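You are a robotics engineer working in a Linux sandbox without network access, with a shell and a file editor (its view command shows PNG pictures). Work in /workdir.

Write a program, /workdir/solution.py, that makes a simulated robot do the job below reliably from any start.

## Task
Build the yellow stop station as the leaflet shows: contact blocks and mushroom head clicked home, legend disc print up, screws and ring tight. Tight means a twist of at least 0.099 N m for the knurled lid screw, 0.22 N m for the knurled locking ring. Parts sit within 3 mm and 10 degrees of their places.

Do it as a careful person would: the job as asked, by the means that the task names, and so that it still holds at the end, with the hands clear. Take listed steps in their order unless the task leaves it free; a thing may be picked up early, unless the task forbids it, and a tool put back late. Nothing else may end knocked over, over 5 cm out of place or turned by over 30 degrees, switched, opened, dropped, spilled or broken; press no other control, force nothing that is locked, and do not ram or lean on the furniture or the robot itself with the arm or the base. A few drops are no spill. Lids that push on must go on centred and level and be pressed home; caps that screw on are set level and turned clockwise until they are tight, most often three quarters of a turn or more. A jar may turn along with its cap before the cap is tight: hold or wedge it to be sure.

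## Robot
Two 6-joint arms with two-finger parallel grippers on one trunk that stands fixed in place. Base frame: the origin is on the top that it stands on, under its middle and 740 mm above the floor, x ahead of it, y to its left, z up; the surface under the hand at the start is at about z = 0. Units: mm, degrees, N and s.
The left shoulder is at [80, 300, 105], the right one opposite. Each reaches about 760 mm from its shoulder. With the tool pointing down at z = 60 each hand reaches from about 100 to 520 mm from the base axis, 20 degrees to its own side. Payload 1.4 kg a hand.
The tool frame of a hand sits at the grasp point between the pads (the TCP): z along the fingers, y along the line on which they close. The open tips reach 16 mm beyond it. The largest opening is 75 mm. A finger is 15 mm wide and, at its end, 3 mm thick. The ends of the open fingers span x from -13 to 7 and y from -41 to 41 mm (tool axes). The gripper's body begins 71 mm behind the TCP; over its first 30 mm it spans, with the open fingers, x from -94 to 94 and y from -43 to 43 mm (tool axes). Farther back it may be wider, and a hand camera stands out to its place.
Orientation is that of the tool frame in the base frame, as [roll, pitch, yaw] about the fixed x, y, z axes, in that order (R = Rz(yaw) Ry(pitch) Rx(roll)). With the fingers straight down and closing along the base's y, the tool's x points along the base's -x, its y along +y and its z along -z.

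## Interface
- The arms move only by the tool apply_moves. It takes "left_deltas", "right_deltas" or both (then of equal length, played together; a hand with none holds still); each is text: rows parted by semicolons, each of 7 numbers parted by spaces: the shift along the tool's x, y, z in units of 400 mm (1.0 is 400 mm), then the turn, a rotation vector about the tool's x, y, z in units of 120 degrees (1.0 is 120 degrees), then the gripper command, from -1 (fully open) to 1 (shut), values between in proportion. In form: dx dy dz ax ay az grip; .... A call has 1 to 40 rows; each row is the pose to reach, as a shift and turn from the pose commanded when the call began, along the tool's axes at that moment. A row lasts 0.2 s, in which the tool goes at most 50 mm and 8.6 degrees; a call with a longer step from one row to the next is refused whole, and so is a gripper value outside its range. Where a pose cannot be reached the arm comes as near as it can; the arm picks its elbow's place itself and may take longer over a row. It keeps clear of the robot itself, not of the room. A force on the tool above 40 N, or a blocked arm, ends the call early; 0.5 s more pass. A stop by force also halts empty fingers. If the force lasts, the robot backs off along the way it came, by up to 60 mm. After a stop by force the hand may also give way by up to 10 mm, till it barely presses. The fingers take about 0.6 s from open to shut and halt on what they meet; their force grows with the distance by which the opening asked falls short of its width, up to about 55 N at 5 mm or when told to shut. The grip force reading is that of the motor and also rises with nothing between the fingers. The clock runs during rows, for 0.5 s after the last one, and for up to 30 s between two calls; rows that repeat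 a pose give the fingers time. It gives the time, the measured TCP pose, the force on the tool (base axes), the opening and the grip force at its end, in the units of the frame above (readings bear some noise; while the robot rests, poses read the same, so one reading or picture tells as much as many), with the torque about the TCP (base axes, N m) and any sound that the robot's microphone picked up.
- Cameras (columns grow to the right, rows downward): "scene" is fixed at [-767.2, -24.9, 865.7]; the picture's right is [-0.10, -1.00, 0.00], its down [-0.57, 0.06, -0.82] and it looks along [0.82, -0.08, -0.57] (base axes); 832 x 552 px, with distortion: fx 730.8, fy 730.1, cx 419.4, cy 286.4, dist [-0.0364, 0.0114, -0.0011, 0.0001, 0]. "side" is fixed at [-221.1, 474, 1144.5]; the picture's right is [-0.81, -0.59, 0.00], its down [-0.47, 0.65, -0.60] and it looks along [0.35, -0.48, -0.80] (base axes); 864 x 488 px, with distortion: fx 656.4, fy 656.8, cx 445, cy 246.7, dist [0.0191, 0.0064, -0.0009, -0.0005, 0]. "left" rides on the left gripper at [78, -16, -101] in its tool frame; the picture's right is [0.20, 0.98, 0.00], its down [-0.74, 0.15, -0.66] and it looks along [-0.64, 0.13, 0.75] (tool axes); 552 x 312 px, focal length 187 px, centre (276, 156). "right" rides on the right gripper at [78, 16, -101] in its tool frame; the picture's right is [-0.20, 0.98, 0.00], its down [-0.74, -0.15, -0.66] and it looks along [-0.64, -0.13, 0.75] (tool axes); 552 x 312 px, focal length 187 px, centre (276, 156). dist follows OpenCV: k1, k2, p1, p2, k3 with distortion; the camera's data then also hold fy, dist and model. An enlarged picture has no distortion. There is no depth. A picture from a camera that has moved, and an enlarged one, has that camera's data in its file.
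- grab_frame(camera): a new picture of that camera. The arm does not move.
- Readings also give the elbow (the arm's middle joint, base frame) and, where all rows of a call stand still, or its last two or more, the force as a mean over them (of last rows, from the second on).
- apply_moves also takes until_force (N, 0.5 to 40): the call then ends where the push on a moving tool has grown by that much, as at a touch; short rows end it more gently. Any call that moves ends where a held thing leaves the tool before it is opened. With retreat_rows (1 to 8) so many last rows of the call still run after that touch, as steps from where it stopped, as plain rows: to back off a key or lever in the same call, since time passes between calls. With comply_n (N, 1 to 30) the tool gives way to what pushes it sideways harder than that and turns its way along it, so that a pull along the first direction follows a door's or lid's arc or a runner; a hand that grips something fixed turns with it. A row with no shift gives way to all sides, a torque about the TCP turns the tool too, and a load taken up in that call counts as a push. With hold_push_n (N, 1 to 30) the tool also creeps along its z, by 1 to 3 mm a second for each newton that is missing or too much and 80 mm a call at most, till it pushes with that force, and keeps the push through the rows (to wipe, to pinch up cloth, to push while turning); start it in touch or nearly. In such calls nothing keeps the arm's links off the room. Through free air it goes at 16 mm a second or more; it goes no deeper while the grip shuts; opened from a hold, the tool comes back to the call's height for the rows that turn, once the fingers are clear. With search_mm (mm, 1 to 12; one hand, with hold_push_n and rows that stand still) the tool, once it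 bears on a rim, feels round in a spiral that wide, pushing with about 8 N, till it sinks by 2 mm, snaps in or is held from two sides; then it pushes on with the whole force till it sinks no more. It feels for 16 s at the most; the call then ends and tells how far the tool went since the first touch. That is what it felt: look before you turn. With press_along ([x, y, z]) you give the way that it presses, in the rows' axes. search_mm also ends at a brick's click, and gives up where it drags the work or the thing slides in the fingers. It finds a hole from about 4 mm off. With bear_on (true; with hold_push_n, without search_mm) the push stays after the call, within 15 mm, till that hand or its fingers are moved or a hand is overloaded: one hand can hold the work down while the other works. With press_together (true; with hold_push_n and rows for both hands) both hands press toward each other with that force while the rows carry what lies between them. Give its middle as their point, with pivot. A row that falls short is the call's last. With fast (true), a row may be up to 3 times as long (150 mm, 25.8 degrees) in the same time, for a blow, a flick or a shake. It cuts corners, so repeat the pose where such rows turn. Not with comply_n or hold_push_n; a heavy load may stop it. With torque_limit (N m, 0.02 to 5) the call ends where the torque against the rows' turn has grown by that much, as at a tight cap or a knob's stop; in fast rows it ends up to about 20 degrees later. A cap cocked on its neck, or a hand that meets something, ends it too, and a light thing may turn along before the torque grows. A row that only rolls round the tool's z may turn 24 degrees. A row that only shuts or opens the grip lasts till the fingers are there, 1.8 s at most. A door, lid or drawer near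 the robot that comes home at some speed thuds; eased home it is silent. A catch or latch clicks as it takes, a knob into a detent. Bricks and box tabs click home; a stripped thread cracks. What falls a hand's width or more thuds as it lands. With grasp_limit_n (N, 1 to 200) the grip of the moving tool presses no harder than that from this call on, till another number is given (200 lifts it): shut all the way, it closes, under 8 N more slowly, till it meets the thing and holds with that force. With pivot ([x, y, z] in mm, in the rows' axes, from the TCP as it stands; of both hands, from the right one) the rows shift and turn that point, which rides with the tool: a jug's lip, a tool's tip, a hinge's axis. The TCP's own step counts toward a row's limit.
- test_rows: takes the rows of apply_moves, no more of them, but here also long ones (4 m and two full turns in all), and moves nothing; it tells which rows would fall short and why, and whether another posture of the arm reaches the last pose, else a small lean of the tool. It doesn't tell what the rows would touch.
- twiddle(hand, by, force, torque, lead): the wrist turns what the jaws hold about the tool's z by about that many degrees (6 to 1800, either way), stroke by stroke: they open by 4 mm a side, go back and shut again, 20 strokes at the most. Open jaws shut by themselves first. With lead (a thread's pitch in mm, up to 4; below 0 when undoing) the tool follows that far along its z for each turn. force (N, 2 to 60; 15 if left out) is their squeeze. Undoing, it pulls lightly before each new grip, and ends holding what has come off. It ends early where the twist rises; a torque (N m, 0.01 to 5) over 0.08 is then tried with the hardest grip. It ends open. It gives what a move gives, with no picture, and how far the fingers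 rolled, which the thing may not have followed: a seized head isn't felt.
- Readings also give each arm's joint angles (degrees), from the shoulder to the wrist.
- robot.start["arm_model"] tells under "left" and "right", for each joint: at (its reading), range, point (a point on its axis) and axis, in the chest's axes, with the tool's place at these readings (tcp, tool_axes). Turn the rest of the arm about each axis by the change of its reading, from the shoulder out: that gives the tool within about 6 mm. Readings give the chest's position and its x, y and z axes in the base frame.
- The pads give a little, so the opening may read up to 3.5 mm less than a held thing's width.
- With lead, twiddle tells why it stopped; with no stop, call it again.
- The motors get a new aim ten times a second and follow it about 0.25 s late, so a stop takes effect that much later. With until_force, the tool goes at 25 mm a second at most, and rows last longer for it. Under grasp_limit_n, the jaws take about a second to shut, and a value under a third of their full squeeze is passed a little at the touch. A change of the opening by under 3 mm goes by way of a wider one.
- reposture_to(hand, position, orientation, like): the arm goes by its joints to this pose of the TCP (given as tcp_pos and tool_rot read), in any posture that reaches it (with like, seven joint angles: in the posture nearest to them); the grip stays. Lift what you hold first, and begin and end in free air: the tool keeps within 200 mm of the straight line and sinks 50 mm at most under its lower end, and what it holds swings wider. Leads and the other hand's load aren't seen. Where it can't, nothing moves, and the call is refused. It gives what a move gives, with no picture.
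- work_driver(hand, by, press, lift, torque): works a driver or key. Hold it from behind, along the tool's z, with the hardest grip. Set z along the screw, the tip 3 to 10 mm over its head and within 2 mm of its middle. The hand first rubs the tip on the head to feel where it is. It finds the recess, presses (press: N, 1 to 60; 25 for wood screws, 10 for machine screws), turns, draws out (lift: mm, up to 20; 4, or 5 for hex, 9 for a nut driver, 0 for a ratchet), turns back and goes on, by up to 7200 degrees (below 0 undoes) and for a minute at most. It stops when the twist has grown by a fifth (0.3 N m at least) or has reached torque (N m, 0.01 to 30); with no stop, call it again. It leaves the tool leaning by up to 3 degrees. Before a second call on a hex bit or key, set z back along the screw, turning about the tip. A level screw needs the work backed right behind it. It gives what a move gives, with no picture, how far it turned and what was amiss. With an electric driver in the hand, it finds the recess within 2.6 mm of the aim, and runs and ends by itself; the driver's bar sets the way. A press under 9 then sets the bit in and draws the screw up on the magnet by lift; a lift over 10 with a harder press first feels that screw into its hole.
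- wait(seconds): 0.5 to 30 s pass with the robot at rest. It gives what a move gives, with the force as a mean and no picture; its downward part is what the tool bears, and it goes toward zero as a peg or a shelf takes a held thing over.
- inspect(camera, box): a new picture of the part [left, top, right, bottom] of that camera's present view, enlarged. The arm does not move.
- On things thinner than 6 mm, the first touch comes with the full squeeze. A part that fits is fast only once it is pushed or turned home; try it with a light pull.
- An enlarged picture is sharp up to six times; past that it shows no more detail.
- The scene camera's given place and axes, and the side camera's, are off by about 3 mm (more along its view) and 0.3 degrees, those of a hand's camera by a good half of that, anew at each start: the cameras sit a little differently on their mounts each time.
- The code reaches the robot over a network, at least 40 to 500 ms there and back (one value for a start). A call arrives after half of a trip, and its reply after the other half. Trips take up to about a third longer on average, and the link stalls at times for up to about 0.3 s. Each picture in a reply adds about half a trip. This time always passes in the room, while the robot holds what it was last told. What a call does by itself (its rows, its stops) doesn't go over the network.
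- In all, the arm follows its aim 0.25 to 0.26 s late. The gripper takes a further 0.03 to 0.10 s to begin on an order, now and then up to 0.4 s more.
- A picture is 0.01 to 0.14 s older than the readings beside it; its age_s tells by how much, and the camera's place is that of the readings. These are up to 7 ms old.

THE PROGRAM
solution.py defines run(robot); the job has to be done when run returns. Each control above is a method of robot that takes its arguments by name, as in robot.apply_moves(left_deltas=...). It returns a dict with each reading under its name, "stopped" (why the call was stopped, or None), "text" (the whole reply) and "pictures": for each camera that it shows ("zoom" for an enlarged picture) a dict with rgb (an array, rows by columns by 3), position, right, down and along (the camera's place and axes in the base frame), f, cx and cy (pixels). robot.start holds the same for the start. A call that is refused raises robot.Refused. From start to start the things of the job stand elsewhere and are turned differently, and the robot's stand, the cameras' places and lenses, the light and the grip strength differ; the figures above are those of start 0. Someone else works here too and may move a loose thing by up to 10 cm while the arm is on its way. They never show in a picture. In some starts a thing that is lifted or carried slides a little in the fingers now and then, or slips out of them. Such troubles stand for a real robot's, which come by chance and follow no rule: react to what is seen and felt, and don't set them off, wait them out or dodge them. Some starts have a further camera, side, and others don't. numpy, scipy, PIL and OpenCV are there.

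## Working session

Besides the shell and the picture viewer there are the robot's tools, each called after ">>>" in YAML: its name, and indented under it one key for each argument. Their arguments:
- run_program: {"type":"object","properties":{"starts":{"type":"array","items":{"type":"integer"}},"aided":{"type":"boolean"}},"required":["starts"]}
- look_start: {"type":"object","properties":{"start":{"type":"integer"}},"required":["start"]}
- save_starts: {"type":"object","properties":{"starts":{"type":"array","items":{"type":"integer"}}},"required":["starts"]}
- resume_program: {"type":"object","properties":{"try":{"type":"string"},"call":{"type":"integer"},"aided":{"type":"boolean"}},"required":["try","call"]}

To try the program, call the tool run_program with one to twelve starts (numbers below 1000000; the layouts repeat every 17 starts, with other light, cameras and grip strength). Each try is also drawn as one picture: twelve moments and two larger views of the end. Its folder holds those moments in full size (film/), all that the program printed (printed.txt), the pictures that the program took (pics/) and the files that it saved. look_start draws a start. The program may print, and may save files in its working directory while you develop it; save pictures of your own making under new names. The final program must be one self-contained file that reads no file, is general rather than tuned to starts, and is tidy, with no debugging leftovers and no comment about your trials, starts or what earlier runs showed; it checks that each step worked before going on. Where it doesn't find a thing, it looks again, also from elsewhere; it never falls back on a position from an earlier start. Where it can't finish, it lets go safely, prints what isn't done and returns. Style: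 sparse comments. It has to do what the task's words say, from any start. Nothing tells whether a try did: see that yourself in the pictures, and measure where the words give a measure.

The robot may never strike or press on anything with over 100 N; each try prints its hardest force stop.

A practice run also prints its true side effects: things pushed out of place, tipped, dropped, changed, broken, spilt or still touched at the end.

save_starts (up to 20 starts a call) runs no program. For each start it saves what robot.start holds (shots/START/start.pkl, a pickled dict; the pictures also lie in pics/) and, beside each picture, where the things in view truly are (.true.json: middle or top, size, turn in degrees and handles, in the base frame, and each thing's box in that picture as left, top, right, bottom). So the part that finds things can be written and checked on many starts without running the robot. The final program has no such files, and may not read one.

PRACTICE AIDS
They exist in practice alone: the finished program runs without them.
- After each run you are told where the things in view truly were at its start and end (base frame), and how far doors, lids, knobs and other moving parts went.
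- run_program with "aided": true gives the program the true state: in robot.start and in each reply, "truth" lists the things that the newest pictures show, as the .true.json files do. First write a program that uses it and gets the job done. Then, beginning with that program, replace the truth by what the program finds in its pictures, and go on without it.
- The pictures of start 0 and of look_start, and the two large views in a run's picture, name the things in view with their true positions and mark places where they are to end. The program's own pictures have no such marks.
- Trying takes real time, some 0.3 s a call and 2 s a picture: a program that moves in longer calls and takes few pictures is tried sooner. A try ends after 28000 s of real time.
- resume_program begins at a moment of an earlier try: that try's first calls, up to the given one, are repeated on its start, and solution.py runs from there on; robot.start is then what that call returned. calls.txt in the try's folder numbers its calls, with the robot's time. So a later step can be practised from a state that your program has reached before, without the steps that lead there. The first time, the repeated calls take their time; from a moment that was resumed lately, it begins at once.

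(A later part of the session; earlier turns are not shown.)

```bash
cd /workdir && cat src/h_search.py src/i_survey.py
```

```text
# ---------------------------------------------------------------------------------------------- finding things

LEAFLET_PRINT = [(153, 0, 235), (-48, 0, 143), (-149, 0, 138), (56, 0, 111), (-100, 0, 61), (102, 0, 48)]  # yellow
HUES = dict(red="red", green="green", yellow="yellow", brass="yellow", lemon="yellow")
CELL = 3.0
CELLS = np.stack(np.meshgrid(np.arange(-120, 780, CELL), np.arange(-750, 750, CELL)), -1)


def table_tone(view, eye):
    """The features of the table, which is the bluest large surface."""
    f = view.sample_at(move(inv(eye), np.insert(CELLS[50:-50:3, 40:-60:3], 2, 0, -1)), view.features, np.nan)
    f = f[~np.isnan(f[..., 0])] if np.isfinite(f[..., 0]).sum() > 50 else view.features[::8, ::8].reshape(-1, 3)
    f = f[f[:, 0] >= np.percentile(f[:, 0], 30)]
    warmth = f[:, 1] + f[:, 2]
    return np.median(f[warmth < np.percentile(warmth, 15) + 0.1], 0)


def colour_classes(view, tone):
    light, a, b = np.moveaxis(view.features - tone, -1, 0)
    plain, grey = (abs(a - 0.1) < 0.35) & (abs(b - 0.15) < 0.45), 1.9 * a + 2.7 * b
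    light = light - np.percentile(np.r_[light[plain & (grey < 0.3) & (light > -0.7)], 0], 60)
    grey, dim = np.clip(grey / 0.5 - 0.3, 0, 1), np.clip(-light / 0.5 - 0.3, 0, 1)
    maps = dict(red=(a > 0.7) & (a > 0.95 * b), yellow=(b > 0.65) & (a < 0.95 * b) & (a > -0.3), green=a < -0.45,
                dark=plain * np.clip(-light / 0.4 - 1.4, 0, 1), drab=plain * np.maximum(dim, 0.7 * grey),
                grey=plain * grey * (light > -0.6), table=plain * (grey < 0.7) * (dim < 0.7))
    return {name: image.astype(np.float32) for name, image in maps.items()}


def overview(camera):
    view = camera.shoot()
    camera.tone = table_tone(view, camera.eye)
    return view, colour_classes(view, camera.tone)


def leaflet_pose(cameras):
    """Searches the pose in which the leaflet's print and its lower edge match what the cameras show."""
    spots = move(LEAFLET_BOARD, LEAFLET_PRINT)
    sheet = move(LEAFLET_BOARD, [(x, 0, z) for x in (-200, -20, 200) for z in (12, 90, 190)])
    front = np.array([(x, -112, 0) for x in (-205, -100, 0, 100, 205)])
    sights = [(*overview(camera), inv(camera.eye)) for camera in cameras]

    def match(x, y, yaw, blur):
        poses, scores = shift(x, y) @ turn("z", yaw), []
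        for view, maps, seen in sights:
            maps = cv2.GaussianBlur(np.dstack([maps["yellow"], maps["table"]]), (0, 0), blur)
            on, beside, ahead = (view.sample_at(move(seen @ poses, p), maps, 0) for p in (spots, sheet, front))
            scores.append(np.sqrt(on[..., 0]).mean(1) - beside.sum(2).mean(1) / 2 + ahead[..., 1].mean(1) / 3)
        return np.array(scores)

    guesses = np.array([(r * np.cos(a), r * np.sin(a), np.degrees(a) - 90 + turned) for r in range(360, 800, 20)
                        for a in np.arange(-0.9, 0.9, 20 / r) for turned in range(-70, 71, 7)])
    for step, blur in ((8, 7), (3, 4), (1, 2.5)):
        best = guesses[(np.maximum(match(*guesses.T, blur), 0)**2).sum(0).argmax()]
        guesses = best + np.array(list(itertools.product(range(-3, 4), repeat=3))) * [step, step, step / 3]
    log("  leaflet", best, match(*best[:, None], 2.5).ravel())  #dbg
    return shift(*best[:2]) @ turn("z", best[2]) if match(*best[:, None], 2.5).max() > 0.72 else None


def holder_pose(cameras, disc):
    """The pose of the holder under the disc in which its top covers least of what looks like table."""
    poses = shift(*disc.pose[:2, 3]) @ turn("z", np.arange(0, 360, 2)) @ inv(PEG)
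    top, score = [(x, y, 18) for x in range(-75, 10, 6) for y in (-16, -8, 0, 8, 16)], 0
    for camera in cameras:
        view, maps = overview(camera)
        score += view.sample_at(move(inv(camera.eye) @ poses, top), maps["drab"] - maps["table"], 0).mean(1)
    return poses[score.argmax()]


def worth_a_look(world, points):
    """Which points of the table the hands can reach and nothing fixed stands on."""
    x, y, _ = np.moveaxis(points, -1, 0)
    fine = (np.hypot(x - 60, abs(y) - 300) < 720) & (np.hypot(x, y) > 62) & (x > -60)
    fine &= (abs(x - 55) > 42) | (abs(abs(y) - 300) > 105)
    if not world.station.lost:
        fine &= norm(points - world.station.middle, axis=-1) < 560
    if not world.leaflet.lost:
        along, behind, _ = np.moveaxis(move(inv(world.leaflet.pose), points), -1, 0)
        fine &= behind < np.where(abs(along) < 210, -85, 80)
    return fine


def hidden(camera, spot):
    """Whether the robot itself stands in the way to a spot."""
    eye = camera.eye[:3, 3]
    balls = [(move(MAST[2].pose, np.outer(range(-300, 260, 30), [0, 0, 1])), np.full(19, 28))]
    for arm in camera.world.arms:
        centres, radii = arm_balls(arm, arm.joints[None], arm.gap)
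        balls.append((centres[0, :4], radii[:4]) if arm is camera else (centres[0], radii))
    centres, radii = (np.concatenate(column) for column in zip(*balls))
    share = np.clip((centres - eye) @ (spot - eye) / norm(spot - eye)**2, 0, 1)
    return (norm(eye + np.outer(share, spot - eye) - centres, axis=1) < 0.8 * radii).any()


def likely_spots(camera, view, maps, kind, fallen):
    """Places with a patch of the kind's colour and size that no known thing accounts for, the likeliest first."""
    world, (colour, material, height, radius) = camera.world, kind.sign
    points = np.insert(CELLS, 2, height, -1)
    patch, table = (view.sample_at(move(inv(camera.eye), points), maps[name], 0) for name in (colour, "table"))
    inner, outer = (cv2.GaussianBlur(patch, (0, 0), k * radius / CELL) for k in (0.6, 1.5))
    floor = 0.6 * (norm(points - world.station.middle, axis=2) < 120) if fallen and not world.station.lost else 0
    score = (inner - outer) * np.clip(cv2.GaussianBlur(table, (0, 0), 2 * radius / CELL) * 4 - 0.8, floor, 1)
    size = int(2 * radius / CELL) | 1
    peaks = (score > (0.04 if kind is RING else 0.12)) & (score == cv2.dilate(score, np.ones((size, size))))
    spots = points[peaks][np.argsort(-score[peaks])]
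    vague = [thing for thing in world.known() if thing.kind.sign and camera.doubt(thing) > 2.5]
    for spot in spots[worth_a_look(world, spots)]:
        ground = camera.behind(spot, *vague)[1]
        apart = HUES.get(ground) != HUES.get(material) or ground == "steel"
        if (ground == "table" or fallen and apart and ground != "finger") and not hidden(camera, spot):
            yield spot


def silhouette(kind, pixels, size, band):
    """A template that weighs the patch of the kind's colour against a band round it."""
    image = np.zeros(size, np.uint8)
    for solid, corners in zip(kind.model.solids, np.split(pixels, kind.model.firsts)):
        if solid.weight > 0:
            hull = cv2.convexHull(np.int32(corners * 8))
            cv2.fillConvexPoly(image, hull, 1 + (solid.material == kind.sign.material), shift=3)
    patch = np.float32(image == 2)
    rim = cv2.dilate(patch, np.ones((2 * band + 1,) * 2)) * (image == 0)
    return patch / (patch.sum() + 1) - rim / (rim.sum() + 1)


def hunches(camera, view, maps, kind, spot, rests):
    """Poses near a spot in which the kind's silhouette covers its colour well, each with its score and rest."""
    (colour, _, _, radius), eye, seen = kind.sign, camera.eye, inv(camera.eye)
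    scale = view.focal / move(seen, [spot])[0, 2]
    shrink = min(1.0, (0.7 if radius > 20 else 1.4) / scale)
    reach, half = (int(scale * shrink * mm) for mm in (20 + 0.5 * radius, 1.5 * (kind.model.size + 5)))
    centre, band = view.project(move(seen, [spot]))[0], max(2, int(4 * scale * shrink))
    image = cv2.warpAffine(cv2.GaussianBlur(maps[colour], (0, 0), 0.4 / shrink),
                           np.c_[shrink * np.eye(2), half + reach - shrink * centre], (2 * (half + reach),) * 2)

    def aimed(pose, pixel):
        middle, way = move(pose, [kind.model.middle])[0], eye[:3, :3] @ view.rays([pixel])[0]
        return shift(*eye[:3, 3] + way * (middle[2] - eye[2, 3]) / way[2] - middle) @ pose

    for rest in rests:
        found = []
        for pose in kind.yaws(rest, 15) @ rest:
            pixels = (view.project(move(seen @ aimed(pose, centre), kind.model.points)) - centre) * shrink + half
            template = silhouette(kind, np.clip(pixels, -999, 999), (2 * half, 2 * half), band)
            _, score, _, corner = cv2.minMaxLoc(cv2.matchTemplate(image, template, cv2.TM_CCORR))
            found.append((score, aimed(pose, centre + (np.array(corner) - reach) / shrink), rest))
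        scores = np.array([score for score, _, _ in found])
        peaks = (scores >= np.roll(scores, 1)) & (scores >= np.roll(scores, -1)) & (scores > 0.2)
        yield from (found[k] for k in np.flatnonzero(peaks))


def identify(camera, view, maps, kind, spot, others, fallen=False, hints=()):
    """How a kind of thing near a spot explains the view best: a merit up to 1, its pose, and its rest if it has one.
    hints are slanted poses that other views have suggested."""
    def judge(score, pose, rest, doubt, handicap):
        guess, doubt = inv(camera.eye) @ pose, doubt + camera.belief.predict(camera.terms(pose))
        fit = Fit(view, kind.model, guess, doubt, others, guess)
        fit = fit if rest is not None else Fit(view, kind.model, fit.pose, doubt, others, fit.pose)
        debug_hunch(view, kind, score, fit, camera.eye)  #dbg
        cover = min(score / (0.8 if kind.sign.material in HUES else 0.5), 1)
        seen = fit.support > 0.55 and fit.length > 2.2 * kind.model.size
        return seen * ((2 * fit.support + cover) / 3 - handicap), camera.eye @ fit.pose, rest

    def best(rests, count):
        return sorted(hunches(camera, view, maps, kind, spot, rests), key=lambda hunch: -hunch[0])[:count]

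    verdicts = [(0, None, None)]
    for number, rest in enumerate(kind.rests[:None if fallen else 1]):
        verdicts += [judge(score, pose, rest, spread(pose, 3, 1.5, 0.5, 8), 0.02 * (number > 0))
                     for score, pose, _ in best([rest], 4)]
    if fallen and max(merit for merit, _, _ in verdicts) < 0.88:
        floor = max(camera.behind(spot, *(t for t in camera.world.things if t.kind is kind))[0][2], 0)
        slanted = best(kind.tumbles(floor if floor < 100 else 0), 12)
        verdicts += [judge(score, pose, None, spread(pose, 4, 8, 12, 12), 0.1) for score, pose, _ in slanted]
        _, pose, rest = max(verdicts, key=lambda verdict: verdict[0])
        if slanted and pose is not None:
            flips = [pose @ flip for flip in kind.flips] if rest is None else []
            verdicts += [judge(slanted[0][0], pose, None, spread(pose, 4, 6, 10, 10), handicap)
                         for poses, handicap in ((flips, 0.1), (hints, 0.07)) for pose in poses]
    return max(verdicts, key=lambda verdict: verdict[0])


def levelled(kind, pose, rest):
    """The nearest pose in which a kind of thing lies in that rest."""
    pose = max(pose @ kind.turns, key=lambda M: M[2, :3] @ rest[2, :3]) @ inv(rest)
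    return shift(*pose[:2, 3]) @ turn("z", np.degrees(np.arctan2(pose[1, 0], pose[0, 0]))) @ rest


def nearest_like(kind, pose, reference):
    return max(pose @ kind.turns, key=lambda M: np.trace(inv(M) @ reference))


def recognise(camera, kind, spot):
    """Takes a close picture of a spot. If a thing of that kind is there, it is measured and returned."""
    world, view = camera.world, camera.shoot_at([spot], 25 + kind.model.size)
    things = [t for t in world.things if t.kind is kind and not t.hand]
    near = [t for t in things if not t.lost and norm((t.middle - spot)[:2]) < 3 * camera.doubt(t) + 25]
    lost = sorted((t for t in things if t.lost), key=lambda t: not t.fallen)
    maps, others = colour_classes(view, camera.tone), camera.around(*near)
    merit, pose, rest = identify(camera, view, maps, kind, spot, others, any(t.fallen for t in near or lost),
                                 [t.pose for t in near if t.askew])
    debug_recognise(camera, view, kind, spot, others, pose, merit, rest)  #dbg
    rivals = [other for other in (HEAD, RED_BLOCK) if other is not kind and kind.sign.colour == "red"]
    if merit < 0.7 or any(identify(camera, view, maps, other, spot, others)[0] > merit for other in rivals):
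        return None
    middle = move(pose, [kind.model.middle])[0]
    near = [t for t in near if norm((t.middle - middle)[:2]) < 3 * camera.doubt(t) + 20]
    thing = min(near, key=lambda t: norm(t.middle - middle), default=lost[0] if lost else None)
    if thing is None or Space(world, world.arms[0], [thing]).distance(middle[None], np.zeros(1))[0] < 0:
        return None
    guess = pose if rest is None else levelled(kind, pose, rest)
    if not thing.lost:
        guess = nearest_like(kind, guess, thing.pose)
        error = untwist(inv(guess) @ thing.pose)
        alike = norm(error[3:]) < 25 and (rest is None) == thing.askew and abs(guess[2, 3] - thing.pose[2, 3]) < 15
        if alike and camera.measure(view, thing, nearest_like(kind, pose, guess)):
            return thing
        thing.lose()
    guess = guess if thing.last is None else nearest_like(kind, guess, thing.last)
    thing.put(guess, spread(guess, 40, *((20, 15) if rest is None else (0.2, 0.1)), 20), askew=rest is None)
    if camera.measure(view, thing, nearest_like(kind, pose, guess)):
        return thing
    thing.anchor = None
    return None


def scan(camera, misses=None):
    """Forgets the things that the camera shows to be gone, and looks for those that are missing.
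    misses gathers where a kind was sought in vain, so that further scans get on to other spots."""
    world, (view, maps), misses = camera.world, overview(camera), [] if misses is None else misses
    for thing in world.known():
        if thing.kind.sign and thing.kind is not RING and not thing.hand:
            points = thing.middle + (3 * camera.doubt(thing) + 6) * (np.indices((7, 7, 7)).reshape(3, 1, -1).T / 3 - 1)
            if view.sample_at(move(inv(camera.eye), points), maps["table"], 0).min() > 0.9:
                log("  GONE", thing.kind.name, thing.middle, camera.name)  #dbg
                thing.lose()
    for kind in dict.fromkeys(thing.kind for thing in world.things if thing.kind.sign):
        things, tries = [t for t in world.things if t.kind is kind and not t.hand], 3
        spots = likely_spots(camera, view, maps, kind, any(t.lost and t.fallen for t in things))
        while tries and any(t.lost or camera.doubt(t) > 2.5 for t in things):
            spot = next(spots, None)
            if spot is None:
                break
            eyes = [eye for other, place, eye in misses if other is kind and norm(place - spot) < 15]
            if len(eyes) < 3 and all(norm(eye - camera.eye[:3, 3]) > 40 for eye in eyes):
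                if recognise(camera, kind, spot) is None:
                    misses.append((kind, spot, camera.eye[:3, 3]))
                    tries -= 1
# ---------------------------------------------------------------------------------------------- looking round

PARTS = [BASE, LID, DISC, HEAD, RED_BLOCK, RED_BLOCK, GREEN_BLOCK, SCREW, SCREW, GROMMET, GROMMET, RING]
LOOKOUTS = np.array([(0, -15, 100, 85, 90, 0), (0, 8, 78, 80, 90, 0), (0, 25, 55, 75, 90, 0), (0, -5, 98, 87, 90, 100),
                     (0, -5, 98, 87, 90, -100)], float)
SWING = np.eye(6)[0]


class World:
    def __init__(self, robot):
        self.robot, self.belief = robot, Belief()
        self.arms = [Arm(self, side) for side in ("right", "left")]
        self.fixed = [Camera(self, name) for name in ("scene", "side") if name in robot.start["pictures"]]
        self.things = [Thing(self.belief, kind) for kind in PARTS + [HOLDER, LEAFLET]]
        self.station, self.holder, self.leaflet = self.things[0], self.things[-2], self.things[-1]
        self.ground = [SHOULDER[arm.name][:2] for arm in self.arms] + [np.zeros(2)]
        self.visited = [arm_balls(arm, arm.joints[None], arm.gap) for arm in self.arms]
        self.filled, self.begun, self.latched, self.popped = [], None, [], False
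        self.setbacks, self.rng = 0, np.random.default_rng(0)

    def whims(self, shape):
        """Random costs that grow while a step keeps failing, so that it is tried in other ways."""
        return 1.5 * min(self.setbacks, 4) * self.rng.random(shape)

    def known(self):
        return [thing for thing in self.things if not thing.lost]

    def other(self, arm):
        return self.arms[arm is self.arms[0]]

    @property
    def nearest_arm(self):
        return min(self.arms, key=lambda arm: norm(self.station.middle - SHOULDER[arm.name]))


def find_leaflet(world, cameras):
    """Places the leaflet, and a wall behind it that keeps the arms from going further than where they began."""
    pose = leaflet_pose(cameras)
    if pose is not None:
        back = max([85] + [(move(inv(pose), balls[0])[:, 1] + radii).max() + 3 for balls, radii in world.visited])
        world.leaflet.put(pose, np.eye(6))
        world.leaflet.bodies = LEAFLET.bodies + [slab(-900, 900, back, 500, 0, 900)]
    return pose is not None


def park(arm):
    """Tucks an arm in, then swings it as far aside as there is known to be room."""
    swings = np.arange(30, -31, -6) * np.sign(SHOULDER[arm.name][1])
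    goals = TUCKED + np.outer(np.r_[arm.joints[0], swings], SWING)
    room = Space(arm.world, arm).clearance(goals, arm.gap)
    aside = goals[1 + room[1:].argmax()]
    if abs(arm.joints - aside).max() > 7:
        if room[0] > 10 and abs(arm.joints - goals[0]).max() > 7:
            arm.travel(goals[0])
        if not arm.world.leaflet.lost:
            arm.travel(aside)
    arm.parked = arm.joints


def sight(arm, q, points):
    """How well the hand camera would show each point from each posture, from 0 to 1."""
    tools = np.array([arm.pose_at(joints) for joints in q])
    X = move(inv(tools @ arm.bracket), points)
    u, v = np.moveaxis(arm.whole.project(X) / arm.whole.size * 2 - 1, -1, 0)
    return (abs(u) < 0.85) * (v > -0.85) * (v < np.where(abs(u) < 0.5, -0.15, 0.5)) * np.exp(-norm(X, axis=2) / 350)


def lookouts(world, points, count):
    """Moves the hands to one posture after another that shows most of the points not seen yet, and yields them."""
    wanted, shapes = np.ones(len(points)), [TUCKED] if world.leaflet.lost else LOOKOUTS
    postures = np.array([q + swing * SWING for q in shapes for swing in range(-90, 91, 15)])
    for _ in range(count):
        gains = np.array([sight(arm, postures, points) * (1 if arm.met else 0.4) for arm in world.arms])
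        for arm, gain in zip(world.arms, gains):
            gain[Space(world, arm).clearance(postures, 75, arm.cargo) < 18] = 0
            gain[(postures[:, 0] * np.sign(SHOULDER[arm.name][1]) > 0) & world.leaflet.lost] = 0
        side, k = np.unravel_index((gains @ wanted).argmax(), gains.shape[:2])
        if not gains[side, k].any():
            return
        wanted *= 1 - np.minimum(2.2 * gains[side, k], 0.9)
        world.arms[side].travel(postures[k], 75)
        yield world.arms[side]


def search(world, things):
    """Looks from one place after another, first where they were last, until the things are found."""
    def stations():
        yield from world.fixed
        for thing in things:
            if thing.lost and thing.last is not None:
                yield from lookouts(world, np.indices((5, 5, 1)).reshape(3, -1).T * 45.0 - [90, 90, 0]
                                    + [*thing.last[:2, 3], 10], 2)
        points = np.insert(CELLS[::12, ::12].reshape(-1, 2), 2, 10, 1)
        for k, arm in enumerate(lookouts(world, points[worth_a_look(world, points)], 10)):
            yield from [arm] + (world.fixed if k % 3 == 0 else [])

    cameras, misses = stations(), []
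    while any(thing.lost for thing in things):
        camera = next(cameras, None)
        if camera is None:
            for thing in things:
                thing.fallen |= thing.lost and bool(thing.kind.grasps)
            return False
        scan(camera, misses)
    return True


def find_station(world):
    if not search(world, [world.station]):
        raise Trouble("the base is not to be seen")


def vantages(arm, point, stands):
    """Moves the hand to look down on a point from some sides and heights, as far as it can, and yields it each time."""
    out = point - SHOULDER[arm.name]
    for yaw, height in stands:
        poses = np.array([shift(*point) @ shift(z=height) @ turn("z", np.degrees(np.arctan2(out[1], out[0])))
                          @ turn("y", 180 - lean) @ turn("z", -yaw) @ shift(z=-back)
                          for back in (0, 60) for lean in (15, 30, 45, 60)])
        q = arm.joints_for(poses)
        q = q[((q > LOWEST + 2) & (q < HIGHEST - 2)).all(1)]
        q = q[Space(arm.world, arm).clearance(q, arm.gap, arm.cargo) > 15]
        if len(q):
            arm.travel(q[0])
            yield arm


def meet(world, arm):
    """Learns an arm's errors by looking at its fingers, and at the station from several sides."""
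    station = world.station
    park(world.other(arm))
    for gap in (75, 40):
        arm.open(gap)
        arm.find_fingers()
    above = station.pose[:3, 3] + [0, 0, station.model.points[:, 2].max() / 2]
    for _ in vantages(arm, above, ((0, 130), (60, 100), (-60, 100), (0, 80))):
        arm.met |= arm.measure(arm.view_of(station, border=25 + 2 * arm.doubt(station)), station)
        scan(arm)
        if station.lost:
            break
    if not arm.met:
        raise Trouble(f"the {arm.name} hand doesn't see the base")


def find_holder(world):
    """Places the holder under the disc that lies on its peg."""
    holder, disc = world.holder, next((t for t in world.known() if t.kind is DISC and not t.hand), None)
    if disc is None or abs(disc.pose[2, 3] - DISC.rests[0][2, 3]) > 5 or disc.fallen:
        return
    if holder.lost or norm((holder.pose @ PEG - disc.pose)[:2, 3]) > 10:
        holder.anchor = None
        cameras = world.fixed + list(lookouts(world, [disc.middle], 1))
        pose = holder_pose(cameras, disc)
        holder.put(pose, spread(pose, 2, 0.2, 0.1, 3))
        poses, doubt = pose @ PEG @ turn("z", np.arange(-18, 19, 4)) @ inv(PEG), spread(pose, 3, 2, 0.5, 2)
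        fits = [camera.best_of(camera.view_of(holder, border=30), holder, poses, doubt) for camera in cameras]
        support, pose = max(fits, key=lambda fit: fit[0])
        if support > HOLDER.least:
            holder.put(levelled(HOLDER, pose, np.eye(4)), spread(pose, 2, 0.2, 0.1, 3))


def survey(world):
    """Finds what stands on the table. Parts that stay missing are sought again when their turn comes."""
    find_leaflet(world, world.fixed)
    for camera in world.fixed:
        scan(camera)
    for arm in world.arms:
        arm.open(10)
        park(arm)
    find_station(world)
    meet(world, world.nearest_arm)
    ahead = [(x, y, 150) for x in (450, 550, 650) for y in range(-100, 200, 50)]
    if world.leaflet.lost and not any(find_leaflet(world, world.fixed + [hand]) for hand in lookouts(world, ahead, 5)):
        raise Trouble("the leaflet is not to be seen")
    search(world, [thing for thing in world.things if thing.kind.sign])
    find_holder(world)
    world.ground += [thing.pose[:2, 3] for thing in world.known()]
```

```bash
cd /workdir && cat src/j_handling.py && cat src/z_debug.py
```

```text
# ---------------------------------------------------------------------------------------------- handling parts


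def confirm(arm, *things, border=8.0):
    """Measures things anew from where the hand is. One that isn't where it should be is given up for lost."""
    view = arm.view_of(*things, border=border)
    for thing in things:
        if arm.measure(view, thing) or thing.hand and find_in_hand(arm):
            continue
        if thing.hand:
            arm.chances = 0
        else:
            thing.lose()
        raise Trouble(f"the {thing.kind.name} is not where it should be")


def find_in_hand(arm, *hunches):
    """Looks for the held part wherever it may have slid or swung to between the pads."""
    thing, view = arm.load, arm.view_of(arm.load, border=25)
    slips = [PADS @ shift(x, 0, z) @ turn("y", angle) @ inv(PADS)
             for x, z in ((0, 0), (6, 0), (-6, 0), (0, 6), (0, -6)) for angle in range(-45, 46, 15)]
    poses = [arm.pose @ local for local in hunches] + [arm.pose @ slip @ thing.local for slip in slips]
    support, pose = arm.best_of(view, thing, poses, spread(thing.pose, 3, 3, 8, 8) * thing.free + 0.01 * np.eye(6))
    if support > thing.kind.least:
        thing.put(inv(arm.pose) @ pose, thing.leeway / 9, arm)
    return support > thing.kind.least and arm.measure(view, thing)


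def withdraw(arm, rise=12.0):
    """Lifts the hand till what it holds is clear, then draws it back along its fingers, as far as the arm reaches."""
    space, best = Space(arm.world, arm), (-np.inf, ())
    for more, stages in itertools.product((0, 12, 24, 36), (slice(2, 4), slice(2, 3), slice(1, 2))):
        poses = approach(arm.pose, rise + more)[stages]
        q = arm.joints_for(poses)
        if ((q > LOWEST - 2) & (q < HIGHEST + 2)).all():
            room = space.clearance(np.linspace(q[0], q[-1], 4), arm.gap, arm.cargo).min()
            best = max(best, (min(room, 4) + stages.stop - more / 30, poses), key=lambda way: way[0])
    if len(best[1]):
        arm.glide(*best[1])


def take(arm, thing, tool):
    """Notes that the shut fingers have drawn the part between them."""
    seen = untwist(inv(arm.pose @ PADS) @ thing.pose @ tool @ PADS)
    local = PADS @ twist(seen * [1, 0, 1, 0, 1, 0]) @ inv(tool @ PADS)
    thing.put(local, between_pads(local, [0.7, 0.3, 0.7, 0.7, 1.5, 1]), arm)
    arm.load = thing


def let_go(arm, wider):
    thing, pose, arm.load = arm.load, arm.load.pose, None
    thing.put(pose, spread(pose, 1, 1, 1, 2))
    arm.open(arm.gap + wider)


def pick(world, arm, thing, grasp, makeshift):
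    def goal(stage=0):
        return approach(bent(thing.pose @ grasp.pose, *makeshift, gap, grasp.give))[stage]

    gap = opening(grasp, makeshift[0])
    park(world.other(arm))
    arm.travel(goal(3), gap)
    planned = goal()
    if recognise(arm, thing.kind, thing.middle) is not thing and not thing.lost:
        confirm(arm, thing, border=20)
    if thing.lost or norm(untwist(inv(planned) @ goal()) * [1, 1, 1, 0.6, 0.6, 0.6]) > 9:
        raise Trouble(f"the {thing.kind.name} has been moved")
    arm.glide(goal(2))
    for _ in range(3):
        arm.settle(goal(2), 8)
        confirm(arm, thing)
        if norm((arm.pose - goal(2))[:2, 3]) < 1.5:
            break
    if arm.lowest_tip(goal())[2] < 1.5 and abs(goal()[2, 1]) < 0.2:
        arm.feel_table(goal())
    arm.sink(goal())
    for _ in range(3):
        log("  at grasp", (arm.pose - goal())[:3, 3])  #dbg
        if norm((arm.pose - goal())[:3, 3] * [0.5, 0.5, 1]) < 1.3:
            break
        arm.settle(goal(), 6)
    if norm((arm.pose - goal())[:3, 3]) > 5.5:
        raise Trouble(f"the hand doesn't get to the {thing.kind.name}")
    if abs(goal()[2, 1]) > 0.2:
        gap = grasp.width + 2.5
        arm.open(gap)
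        arm.sink(shift(z=-2.5) @ goal())
        log("  deeper", (arm.pose - goal())[:3, 3], untwist(inv(arm.pose @ PADS) @ thing.pose @ grasp.pose @ PADS))  #dbg
    arm.shut()
    log("  shut", arm.gap, grasp.width, arm.reply[arm.name + "_grasp_force"])  #dbg
    where, as_it_lay = arm.pose, inv(arm.pose) @ thing.pose
    if -2.4 < arm.gap - grasp.width < 1.5 + abs(makeshift[0]) / 6:
        take(arm, thing, grasp.pose)
        withdraw(arm)
        if arm.measure(arm.view_of(thing), thing) or find_in_hand(arm, as_it_lay):
            return
        arm.glide(shift(z=12) @ where)
        arm.sink(where)
        arm.load = None
    thing.lose(fallen=True)
    arm.open(opening(grasp, makeshift[0]))
    raise Trouble(f"the {thing.kind.name} was not grasped")


def set_down(world, arm, pose):
    def goal(stage=0):
        return approach(pose @ inv(thing.local))[stage]

    thing, kind = arm.load, arm.load.kind
    arm.travel(goal(3))
    if not arm.measure(arm.view_of(thing), thing):
        find_in_hand(arm)
    arm.glide(goal(2))
    arm.sink(shift(z=-0.5) @ goal())
    let_go(arm, 10)
    withdraw(arm)
    rests = [nearest_like(kind, levelled(kind, thing.pose, rest), thing.pose) for rest in kind.rests]
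    rest = min(rests, key=lambda rest: norm(untwist(inv(rest) @ thing.pose)))
    thing.fallen |= norm(untwist(inv(rest) @ thing.pose) / [3, 3, 3, 10, 10, 10]) > 1
    thing.put(rest, spread(rest, 2, 0.2, 0.1, 3))
    if recognise(arm, kind, thing.middle) is not thing and not thing.lost:
        thing.fallen = True
        confirm(arm, thing, border=20)


def fetch(world, kind, places):
    """Gets a part into a hand so that it can go into one of the places, by way of the table if need be."""
    for _ in range(8):
        find_station(world)
        arm = next((arm for arm in world.arms if arm.load), None)
        if arm is None:
            things = [thing for thing in world.things if thing.kind is kind]
            for camera in world.fixed:
                scan(camera)
            search(world, things + [world.station])
            things = [thing for thing in things if not thing.lost]
            if not things or world.station.lost:
                raise Missing(f"the {kind.name} or the base is not to be seen")
            find_holder(world)
            thing = min(things, key=lambda thing: norm(thing.middle - world.station.middle))
            arm, grasp, makeshift, direct = choose_grasp(world, thing, places)
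            if not arm.met:
                meet(world, arm)
                continue
            arm.chances = 3 * direct
            pick(world, arm, thing, grasp, makeshift)
        place, like = choose_place(world, arm, places) if arm.chances > 0 else (None, None)
        if place:
            return arm, place, like
        set_down(world, arm, choose_stopover(world, arm, places))
    raise Trouble(f"the {kind.name} can't be grasped as it has to be")


def recover(world):
    """Gets the hands clear after a step that went wrong."""
    for arm in world.arms:
        with contextlib.suppress(Trouble):
            if arm.grip == 1 and not arm.load:
                arm.open(arm.gap + 8)
            if arm.pose[2, 3] < 70 or Space(world, arm).clearance(arm.joints[None], arm.gap)[0] < 10:
                withdraw(arm, 20)
            if arm.met:
                scan(arm)


def insist(world, step, *arguments, tries=12):
    """Does a step, and again if it goes wrong."""
    for world.setbacks in itertools.count():
        try:
            return step(world, *arguments)
        except Trouble as trouble:
            tries -= 3 if isinstance(trouble, Missing) else 1
            print(f"{trouble}; {'trying again' if tries > 0 else 'giving up'}")
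            log("TROUBLE", trouble, "t=%.0f" % max(arm.reply["clock"] for arm in world.arms))  #dbg
            recover(world)
            if tries <= 0:
                raise
import pickle, time, os
from PIL import Image
np.set_printoptions(precision=2, suppress=True, linewidth=220)
DBG = dict(n=0, log=None, save=True)
def log(*a):
    if DBG['log'] is None: DBG['log'] = open('log.txt', 'w', buffering=1)
    print(*a, file=DBG['log'])
def overlay(view, fit):
    im = (255 * (view.rgb / 255.)**0.7).astype(np.uint8); o = fit.outline
    if len(o.points):
        ok = (o.strength * np.exp(-0.5 * (o.misses(fit.pose) / 1.5)**4)).max(1) if hasattr(o, 'found') else np.zeros(len(o.points))
        for (x, y), s in zip(np.round(o.pixels(fit.pose)).astype(int), ok):
            if 0 <= y < im.shape[0] and 0 <= x < im.shape[1]: im[y, x] = (0, 255, 0) if s > 0.4 else (255, 0, 255)
    return im
def debug_fit(cam, view, thing, fit, good, loose=False):
    DBG['n'] += 1; name = thing.kind.name if thing else 'fingers'
    log('  fit%03d' % DBG['n'], cam.name, name + ('(held)' if thing and thing.hand else ''), ('ok' if good else 'BAD')+' LOOSE'*int(loose), 's=%.2f z=%.1f len=%d' % (fit.support, fit.surprise, fit.length), untwist(inv(fit.guess) @ fit.pose), truth_error(cam, thing), pure_depth(cam, view, thing))
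    if DBG['save']:
        os.makedirs('fits', exist_ok=True); im = overlay(view, fit)
        cv2.putText(im, '%d %s %.2f' % (DBG['n'], name, fit.support), (3, 14), 0, 0.5, (255, 0, 0), 1)
        Image.fromarray(im).save('fits/%03d.jpg' % DBG['n'], quality=92, subsampling=0)
def debug_send(arm, played):
    if played and sounds(arm.reply): log('  SOUND', arm.name, arm.reply['clock'], sounds(arm.reply))
    if not played: log('  STOP', arm.name, arm.reply['clock'], arm.reply['stopped'], [l for l in arm.reply['text'].split('\n') if 'reach' in l], arm.reply[arm.name + '_contact_force'])
def sounds(r):
    return [l for l in r['text'].split('\n') if not l.startswith(('left', 'right', 'clock', 'chest', 'stops so'))]
import sys, types
class Counting:
    def __init__(s, robot): s.r = robot; s.n = 0; s.start = robot.start; s.Refused = robot.Refused
    def __getattr__(s, k):
        f = getattr(s.r, k)
        def g(**a):
            s.n += 1; s.last = f(**a); return s.last
        return g
class _P(pickle.Pickler):
    def persistent_id(s, o):
        if isinstance(o, Counting): return ('robot',)
        if isinstance(o, (Kind, Place, type, types.FunctionType)):
            for k, v in globals().items():
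                if v is o and (k.isupper() or getattr(v, '__module__', 0) == Kind.__module__): return ('g', k)
                if isinstance(v, list) and k.isupper():
                    for i, u in enumerate(v):
                        if u is o: return ('l', k, i)
def checkpoint(w, name, *extra):
    n = w.robot.n
    with open('ck_%d.pkl' % n, 'wb') as f: _P(f).dump((w, n, extra))
    log('CHECKPOINT', n, name, 't=%.0f' % max(a.reply['clock'] for a in w.arms))
def restore(robot):
    class U(pickle.Unpickler):
        def persistent_load(s, p): return robot if p[0] == 'robot' else globals()[p[1]] if p[0] == 'g' else globals()[p[1]][p[2]]
    w, robot.n, extra = U(open(open('/workdir/dev/resume.txt').read().strip(), 'rb')).load()
    for a in w.arms: a.barred = getattr(a, 'barred', []); a.parked = getattr(a, 'parked', TUCKED + SWING * (-30 if a.name == 'right' else 10))
    if not hasattr(w, 'popped'): w.popped, w.latched = False, []
    if not hasattr(w, 'rng'):
        w.setbacks, w.rng = 0, np.random.default_rng(0)
        for t in w.things: t.fallen = t.askew = False
    return (w,) + extra
def debug_hunch(view, kind, score, fit, eye):
    P = eye @ fit.pose
    if DBG.get('hunch'): log('      hunch', kind.name, P[:3, 3], 'up %.1f yaw %.0f' % (P[2, 2], np.degrees(np.arctan2(P[1, 1], P[0, 1])) - 90), 'tpl %.2f sup %.2f' % (score, fit.support))
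def debug_recognise(cam, view, kind, spot, others, pose, merit, rest):
    log('    rec', cam.name, kind.name, spot, 'merit %.2f' % merit, *([] if pose is None else [pose[:3, 3], 'up', pose[2, :3], 'ASKEW' * (rest is None)]))
    if DBG.get('rec'):
        os.makedirs('rec', exist_ok=True); DBG['r'] = DBG.get('r', 0) + 1
        pic = dict(rgb=view.rgb, f=view.focal, cx=view.centre[0] + .5, cy=view.centre[1] + .5)
        pickle.dump((cam.name, pic, cam.eye, cam.tone, kind.name, spot, [([(s.points, s.material, s.weight, s.crease) for s in m.solids], p) for m, p in others[-2:]], merit), open('rec/%03d.pkl' % DBG['r'], 'wb'))
def start_number(): return int(os.getcwd().split('start')[-1])
def debug_world(robot):
    if robot.start.get('clock', 0) > 0 or 'pictures' not in robot.start or 'scene' not in robot.start['pictures']: return restore(robot)[0]
def debug_setup(w):
    if os.path.exists('/workdir/dev/noside') and start_number() % 2 == 0: w.fixed = w.fixed[:1]
    DBG['depth'] = DBG['dump'] = os.path.exists('/workdir/dev/dump')
    log('START', start_number(), 'layout', start_number() % 17, [c.name for c in w.fixed])
def debug_survey(w):
    exec(open('/workdir/dev/stub.py').read(), globals()); compare(w); checkpoint(w, 'survey')

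def run(robot):
    robot = Counting(robot); world = debug_world(robot)
    if world is None: world = World(robot); debug_setup(world)
    try:
        if not any(arm.met for arm in world.arms): insist(world, survey, tries=3); debug_survey(world)
        assemble(world)
    except Trouble as trouble: print("Not done", trouble, len(world.filled))
    except Exception:
        import traceback; log('CRASH', traceback.format_exc()); print('CRASH')
    stand_clear(world)
    log("END", len(world.filled), "t=%.0f" % max(arm.reply["clock"] for arm in world.arms), "cpu %.0f" % time.process_time(), "rss %.0f" % (__import__("resource").getrusage(0).ru_maxrss / 1e3))

NAMES = {'base': 'base', 'lid': 'station lid', 'red block': 'block', 'green block': 'block', 'grommet': 'grommet', 'screw': 'lid screw', 'ring': 'ring', 'mushroom head': 'mushroom', 'legend disc': 'disc', 'holder': 'holder'}
CENTRES = {'base': 24, 'lid': 30, 'red block': 22, 'green block': 22, 'grommet': 9.4, 'screw': -10, 'ring': 5, 'mushroom head': 10.7, 'legend disc': 1, 'holder': 17.5}
def truth_error(cam, thing):
    """estimate minus truth, as (along the level ray, across, up), and tilts"""
    T = getattr(cam.world.robot, 'last', {}).get('truth')
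    if not T or thing is None: return ''
    T = T if isinstance(T, list) else T.get('things', T)
    c = move(thing.pose, [(0, 0, CENTRES[thing.kind.name])])[0]
    T = [t for t in T if NAMES[thing.kind.name] in t['name']]
    if not T: return ''
    t = min(T, key=lambda t: norm(c - t['centre'])); d = c - t['centre']; r = (c - cam.eye[:3, 3])[:2]; r /= norm(r)
    return 'ERR %5.1f %5.1f %5.1f tilt %.1f/%s' % (d[:2] @ r, d[1] * r[0] - d[0] * r[1], d[2], np.degrees(np.arccos(min(thing.pose[2, 2], 1))), t['tilt'])

def pure_depth(cam, view, thing):
    """where the picture alone puts the thing along the ray, relative to the estimate"""
    if thing is None or thing.lost or not DBG.get('depth'): return ''
    guess = inv(cam.eye) @ thing.pose; ray = (guess @ shift(*thing.model.middle))[:3, 3] @ guess[:3, :3]; d = norm(ray); ray = ray / d
    C = np.diag(np.square([0.7, 0.7, 0.7, 0.3, 0.3, 0.3])); C[:3, :3] += 100 * np.outer(ray, ray)
    f = Fit(view, thing.model, guess, C, cam.around(thing), guess); e = untwist(inv(guess) @ f.pose)
    if DBG.get('dump'):
        os.makedirs('dump', exist_ok=True); T = getattr(cam.world.robot, 'last', {}).get('truth')
        pic = dict(rgb=view.rgb, f=view.focal, cx=view.centre[0] + .5, cy=view.centre[1] + .5)
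        ser = lambda m: [(s.points, s.material, s.weight, s.crease) for s in m.solids]
        near = [(ser(m), p) for m, p in cam.around(thing) if norm(p[:3, 3]) < 300]
        pickle.dump(dict(pic=pic, eye=cam.eye, name=thing.kind.name, held=bool(thing.hand), model=ser(thing.model), pose=thing.pose, others=near, truth=T, cam=cam.name, t=cam.world.robot.n), open('dump/%03d.pkl' % DBG['n'], 'wb'))
    return 'DEPTH %.0f %+.1f +-%.1f' % (d, e[:3] @ ray, np.sqrt(ray @ f.covariance[:3, :3] @ ray))
```

```bash
cd /workdir && cat src/k_job.py
```

```text
# ---------------------------------------------------------------------------------------------- the job

SLOTS = [Place(shift(x, 0, 13.9), 0, 6.1, 50, 12, 14) for x in (-17, 0, 17)]
NOTCHES = [Place(shift(x, 0, 23.4), 11.5, 18.6, 37, 12, 0) for x in (-35.6, 35.6)]
LID_PLACE = Place(shift(z=43), 0, 5, 22, 12, 15)
HOLES = [Place(shift(s * 28, s * 27, 77), 14, 33.6, 42, 40, 0) for s in (1, -1)]
DISC_PLACE = Place(shift(z=77), 7.5, 14.3, 33, 12, 0)
RING_PLACE = Place(shift(z=79), 9.5, 12.3, 31, 5, 0)
HEAD_PLACE = Place(shift(z=92.7), 0, 9.8, 18, 12, 20)
STEPS = [(RED_BLOCK, SLOTS[::2]), (GREEN_BLOCK, SLOTS[1:2]), (RED_BLOCK, SLOTS[::2]), (GROMMET, NOTCHES),
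         (GROMMET, NOTCHES), (LID, [LID_PLACE]), (SCREW, HOLES), (SCREW, HOLES), (DISC, [DISC_PLACE]),
         (RING, [RING_PLACE]), (HEAD, [HEAD_PLACE])]

# Width and height of the pinch, how high the part stands on the start of its thread, the turn from there to its
# seat, and the twist in N m to leave it with.
Thread = collections.namedtuple("Thread", "width height start angle twist")
THREADS = {SCREW: Thread(15.4, 4, 3, 1450, 0.19), RING: Thread(31.3, 3, 9.5, 2160, 0.3)}
ROLL_FRICTION = SLACK[5] * STIFFNESS[5]


def offset(world, thing, place):
    """How a part stands to its place: the shift of its lowest point and its turn."""
    seat, foot = world.station.pose @ place.pose, shift(z=thing.model.points[:, 2].min())
    return untwist(inv(seat @ foot) @ nearest_like(thing.kind, thing.pose, seat) @ foot)


def align(world, arm, place, goal, aim):
    """Brings the held part in line with its place, or beside it by aim, just above where it enters."""
    thing = arm.load
    for count in range(8):
        arm.settle(goal(place.entry + 4, aim))
        thing.loosen(np.diag(np.square([0.05, 0.05, 0.05, 0.1, 0.1, 0.1])))
        confirm(arm, world.station, thing)
        miss = offset(world, thing, place)
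        log("  miss", miss)  #dbg
        if norm(miss[:2] - aim) < 0.7 + 0.2 * count and abs(miss[3:5 if thing.kind.round else 6]).max() < 1.3:
            return
    raise Trouble(f"the {thing.kind.name} doesn't come in line with its place")


def lower(world, arm, place, goal, aim, effort):
    """Lets the held part down into its place and presses it home if it needs that. Tells whether it got there."""
    thing = arm.load
    for height in [place.entry - 8] * (place.entry > place.release + 12) + [place.release]:
        arm.sink(goal(height + 1 - 2 * effort, aim))
        if place.force:
            arm.press(thing.pose[:3, 3], effort * place.force)
        confirm(arm, world.station, thing)
        miss = offset(world, thing, place)
        log("  lowered", height, miss, arm.clicked)  #dbg
        if miss[2] > (height + place.entry) / 2 + 2 * arm.clicked or norm(miss[:2]) > 6:
            return False
        aim = miss[:2]
    return True


def clicked_home(arm, place):
    """Whether a part that has been pressed down was heard to click, if need be under more force, or resists a pull."""
    for effort in (1.5, 2):
        if not arm.clicked:
            arm.press(arm.load.pose[:3, 3], effort * place.force)
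    before = arm.pose[2, 3]
    if not arm.clicked:
        arm.press(arm.load.pose[:3, 3], -6)
    return arm.pose[2, 3] < before + 3


def insert(world, arm, place, like):
    """Takes the held part down into its place. Where it sticks, it is lifted and aimed nearer or farther, as that
    is the direction in which the camera measures worst."""
    def goal(height, aside=(0, 0)):
        return world.station.pose @ shift(*aside, height) @ place.pose @ like @ inv(thing.local)

    def rise(height):
        arm.glide(shift(z=goal(height)[2, 3] - arm.pose[2, 3]) @ arm.pose)

    thing = arm.load
    arm.travel(goal(place.clear + 3))
    confirm(arm, world.station, thing, border=15)
    arm.settle(goal(place.clear + 3), 6)
    confirm(arm, world.station, thing)
    arm.glide(goal(place.clear), goal(place.entry + 5), speed=0.2)
    try:
        for farther, effort in ((0, 1), (1, 1), (-1, 1.3), (2, 1.3), (-2, 1.6)):
            ray = (thing.middle - arm.eye[:3, 3]) @ world.station.pose[:3, :3]
            aim, arm.clicked = farther * ray[:2] / (0.6 * norm(ray) + abs(ray[2])), False
            align(world, arm, place, goal, aim)
            if lower(world, arm, place, goal, aim, effort):
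                if not place.force or thing.kind is LID or clicked_home(arm, place):
                    return
            rise(place.entry + 5)
        raise Trouble(f"the {thing.kind.name} doesn't go in")
    except Trouble:
        if arm.load:
            rise(place.clear)
        raise


def height_of(world, arm, thing, place):
    """How high a loose part stands above its place; inf if it isn't seen in line with it."""
    seat = nearest_like(thing.kind, world.station.pose @ place.pose, thing.pose)
    thing.put(seat, thing.leeway)
    view = arm.view_of(world.station, thing, border=12)
    arm.measure(view, world.station)
    seat, heights = nearest_like(thing.kind, world.station.pose @ place.pose, seat), np.arange(0, place.entry + 2, 2.5)
    support, pose = arm.best_of(view, thing, shift(z=heights) @ seat,
                                np.diag(np.square([0.5, 0.5, 1.2, 1.5, 1.5, 1])), 0.05 * (heights > 4))
    thing.put(pose, spread(pose, 1, 1, 1, 2))
    log("  height", thing.kind.name, "%.2f" % support, offset(world, thing, place))  #dbg
    return offset(world, thing, place)[2] if support > thing.kind.least - 0.1 else np.inf


def stands_below(world, arm, thing, place, limit):
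    """Whether a loose part is in its place below a height, as seen from where the hand is or else from elsewhere."""
    elsewhere = vantages(arm, (world.station.pose @ place.pose)[:3, 3], ((0, 70), (50, 70), (-50, 70)))
    return any(height_of(world, arm, thing, place) < limit for _ in itertools.chain([arm], elsewhere))


def shows_print(arm):
    """Whether there are fine dark strokes on the upper face of the held disc."""
    disc, view = arm.load, arm.view_of(arm.load)
    face = np.stack(np.meshgrid(*[np.arange(-30, 30, 0.25)] * 2, [2.0]), -1)[:, :, 0]
    light = view.sample_at(move(inv(arm.eye) @ disc.pose, face), view.features, 0)[..., 0]
    strokes = cv2.morphologyEx(light, cv2.MORPH_BLACKHAT, np.ones((9, 9)))[abs(norm(face, axis=2) - 20) < 4]
    log("  print %.3f" % (strokes > 0.2).mean())  #dbg
    return (strokes > 0.2).mean() > 0.015


def put_in(world, kind, places):
    """Fetches a part and leaves it in one of the places, a threaded one on the start of its thread."""
    arm, place, like = fetch(world, kind, places)
    thing = arm.load
    if kind is DISC: shows_print(arm)  #dbg
    if kind is DISC and thing.fallen and not shows_print(arm):
        raise Missing("the print of the legend disc doesn't face up")
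    arm.chances -= 1
    insert(world, arm, place, like)
    let_go(arm, 7)
    released = arm.pose
    withdraw(arm, 20)
    if place.force:
        top = move(world.station.pose @ place.pose, [(0, 0, kind.model.solids[0].points[:, 2].max())])[0]
        tips_on_top = frame(released[:3, :3], top) @ shift(np.clip(60 * released[2, 0], -6, 6), 0, -TIP)
        world.latched.append((arm, inv(world.station.pose) @ tips_on_top, place.force))
    if kind is GROMMET and 2.5 < height_of(world, arm, thing, place) < place.entry - 2:
        arm.open(8)
        arm.glide(shift(z=14) @ released)
        arm.sink(shift(z=-4) @ released)
        withdraw(arm, 20)
    limit = 4 + (THREADS[kind].start if kind in THREADS else 0)
    if not place.force and kind is not RING and not stands_below(world, arm, thing, place, limit):
        thing.lose(fallen=True)
        raise Trouble(f"the {kind.name} has not dropped into its place")
    return thing, place


def press_home(world):
    """Presses with the fingertips on every part that has been clicked in and isn't covered yet."""
    find_station(world)
    for arm, tool, force in world.latched:
        park(world.other(arm))
        arm.travel(shift(z=20) @ world.station.pose @ tool, 14)
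        confirm(arm, world.station, border=15)
        arm.settle(shift(z=6) @ world.station.pose @ tool)
        arm.sink(shift(z=-1) @ world.station.pose @ tool)
        arm.press((arm.pose @ PADS)[:3, 3], 1.3 * force)
        withdraw(arm)
    world.popped = False


def widest_stroke(world, arm, thing, place, thread):
    """Pinches about a part's axis, 3 degrees apart, that make a wide clockwise turn with as little lean as there is
    room for, and at which of them the hand can come and go."""
    space, gap, strokes = Space(world, arm, [thing]), thread.width + 9, []
    for lean in range(0, 31, 6):
        tools = np.array([place.pose @ pinch(thread.height, azimuth, lean) for azimuth in range(180, -180, -3)])
        free, entry = (space.strain(np.stack([shift(z=up) @ world.station.pose @ tools for up in ups]), gap)
                       for ups in ((-1, 5), (0, 10, 20)))
        order = np.roll(np.arange(len(free)), -free.argmax())
        runs = [list(run) for ok, run in itertools.groupby(order, lambda k: free[k] < 4) if ok]
        strokes += [(len(run) - 1.5 * lean, tools[run], entry[run].argmin()) for run in runs
                    if len(run) > 20 and entry[run].min() < 5]
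    if not strokes:
        raise Trouble(f"there is no room to turn the {thing.kind.name}")
    log("  strokes", [(round(leaning(s[1] @ inv(turn("z", 0)))[0]), len(s[1]), s[0]) for s in strokes])  #dbg
    return max(strokes, key=lambda stroke: stroke[0])[1:]


def wring(arm, path, twist):
    """Turns on in small steps, with the hardest grip and bearing down, and tells whether the twist was reached."""
    lead, felt = arm.lead(arm.pose[:3, 3], 8), []
    arm.shut()
    arm.send(path[0] + np.outer([0.3, 0.7, 1], lead))
    for joints in path[1:]:
        arm.send([joints + lead])
        felt.append(arm.reply[arm.name + "_ft_torque"][2] - ROLL_FRICTION)
        if len(felt) > 3 and min(np.mean(felt[-4:]), felt[-1]) > twist or len(felt) > 9 and max(felt) < 0.4 * twist:
            break
    log("  wring", np.array(felt), "z %.1f" % arm.pose[2, 3])  #dbg
    arm.send(np.linspace(arm.commanded, arm.joints, 3)[1:])
    return np.mean(felt[-4:]) > twist


def screw_down(world, thing, place):
    """Runs a part down its thread stroke by stroke and tightens it."""
    def joints(poses, up=0.0):
        return arm.joints_for(shift(z=up) @ world.station.pose @ poses)

    def swing(start, end):
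        """Takes the open fingers from one pinch of the stroke to another."""
        arm.open(gap)
        if start != end:
            way = tools[np.linspace(start, end, abs(end - start) + 1, dtype=int)]
            arm.send(arm.rows_along(joints(way, 1), 3.4), fast=True)

    def reached():
        return abs(joints(tools)[:, 5] - arm.joints[5]).argmin()

    thread, limit, turned = THREADS[thing.kind], 0.1, 0
    find_station(world)
    arm = world.nearest_arm
    park(world.other(arm))
    (tools, entry), gap = widest_stroke(world, arm, thing, place, thread), thread.width + 9
    arm.open(gap)
    arm.travel(joints(tools[entry], 20))
    confirm(arm, world.station, border=15)
    arm.settle(shift(z=20) @ world.station.pose @ tools[entry], 6)
    arm.sink(world.station.pose @ tools[entry], 20)
    swing(entry, 0)
    for _ in range(20 + thread.angle // len(tools)):
        arm.shut(28)
        if abs(arm.gap - thread.width) > 4:
            arm.open(gap)
            withdraw(arm, 20)
            if not stands_below(world, arm, thing, place, 4 + thread.start):
                thing.lose(fallen=True)
            raise Trouble(f"the {thing.kind.name} is not between the fingers")
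        free = arm.send(arm.rows_along(joints(tools, -1), 3.4), fast=True, torque_limit=limit)
        turned += 3 * reached()
        log("  stroke", turned, free, arm.gap, arm.reply[arm.name + "_ft_torque"], "t=%.0f" % arm.reply["clock"])  #dbg
        swing(reached(), 0)
        world.station.loosen(spread(world.station.pose, 0.3, 0, 0, 0.5))
        arm.measure(arm.view_of(world.station), world.station)
        if free and turned < 1.2 * thread.angle:
            continue
        arm.settle(world.station.pose @ tools[0], 6)
        steps = np.array([blend(a, b, share) for a, b in zip(tools[:20], tools[1:]) for share in (0, 0.5)])
        tight = wring(arm, joints(steps), thread.twist)
        swing(reached(), entry if tight else 0)
        if tight:
            arm.glide(shift(z=20) @ arm.pose)
            if stands_below(world, arm, thing, place, 4 + thread.start / 3):
                return
            raise Trouble(f"the {thing.kind.name} has jammed above its seat")
        if turned > 1.7 * thread.angle:
            break
        limit += 0.02
        arm.settle(world.station.pose @ tools[0], 6)
    raise Trouble(f"the {thing.kind.name} doesn't get tight")


def join(world, thing, place):
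    """Makes a part that is in its place a part of the station."""
    station, solids, sign = world.station, world.station.model.solids, world.station.kind.sign
    if thing.kind is LID:
        solids, sign = [solids[0], box(-37, 37, -36, 36, 10, 43, "black", weight=0)], LID.sign._replace(height=68)
        station.loosen(spread(station.pose, 0.5, 1, 0.5, 0.5))
        world.latched = []
    station.kind = Kind(BASE.name, solids + [solid.moved(place.pose) for solid in thing.model.solids],
                        station.bodies + carried(thing.bodies, place.pose), sign, 2, least=BASE.least)
    station.model, station.bodies = station.kind.model, station.kind.bodies
    station.loosen(spread(station.pose, 0.3, 0, 0, 0.3))
    world.things.remove(thing)
    world.filled.append(place)


def vacant(world, places):
    """The free places. The slots are filled from the near end, as the fingers are broad on the far side."""
    places = [place for place in places if not any(place is filled for filled in world.filled)]
    places.sort(key=lambda place: norm((world.station.pose @ place.pose)[:3, 3] - SHOULDER[world.nearest_arm.name]))
    return places if world.filled else places[:1]


def mount(world, kind, places):
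    """One step of the leaflet. A part that is in its place from an earlier attempt is left there."""
    if world.begun is None or world.begun[0].lost:
        world.begun = put_in(world, kind, places)
    if kind in THREADS:
        screw_down(world, *world.begun)
    join(world, *world.begun)
    world.begun = None


def assemble(world):
    for kind, places in STEPS[len(world.filled):]:
        insist(world, mount, kind, vacant(world, places))
        if world.popped:
            insist(world, press_home, tries=3)
        checkpoint(world, "DONE " + kind.name)  #dbg


def stand_clear(world):
    """Sets down whatever a hand still holds and takes both hands away."""
    for arm in world.arms:
        with contextlib.suppress(Trouble):
            if arm.load:
                set_down(world, arm, choose_stopover(world, arm, STEPS[len(world.filled)][1]))
        with contextlib.suppress(Trouble):
            park(arm)


def run(robot):
    world = World(robot)
    try:
        insist(world, survey, tries=3)
        assemble(world)
    except Exception as trouble:
        missing = ", ".join(kind.name for kind, _ in STEPS[len(world.filled):])
        print(f"Not done, as {trouble}: {missing}")
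    stand_clear(world)
```

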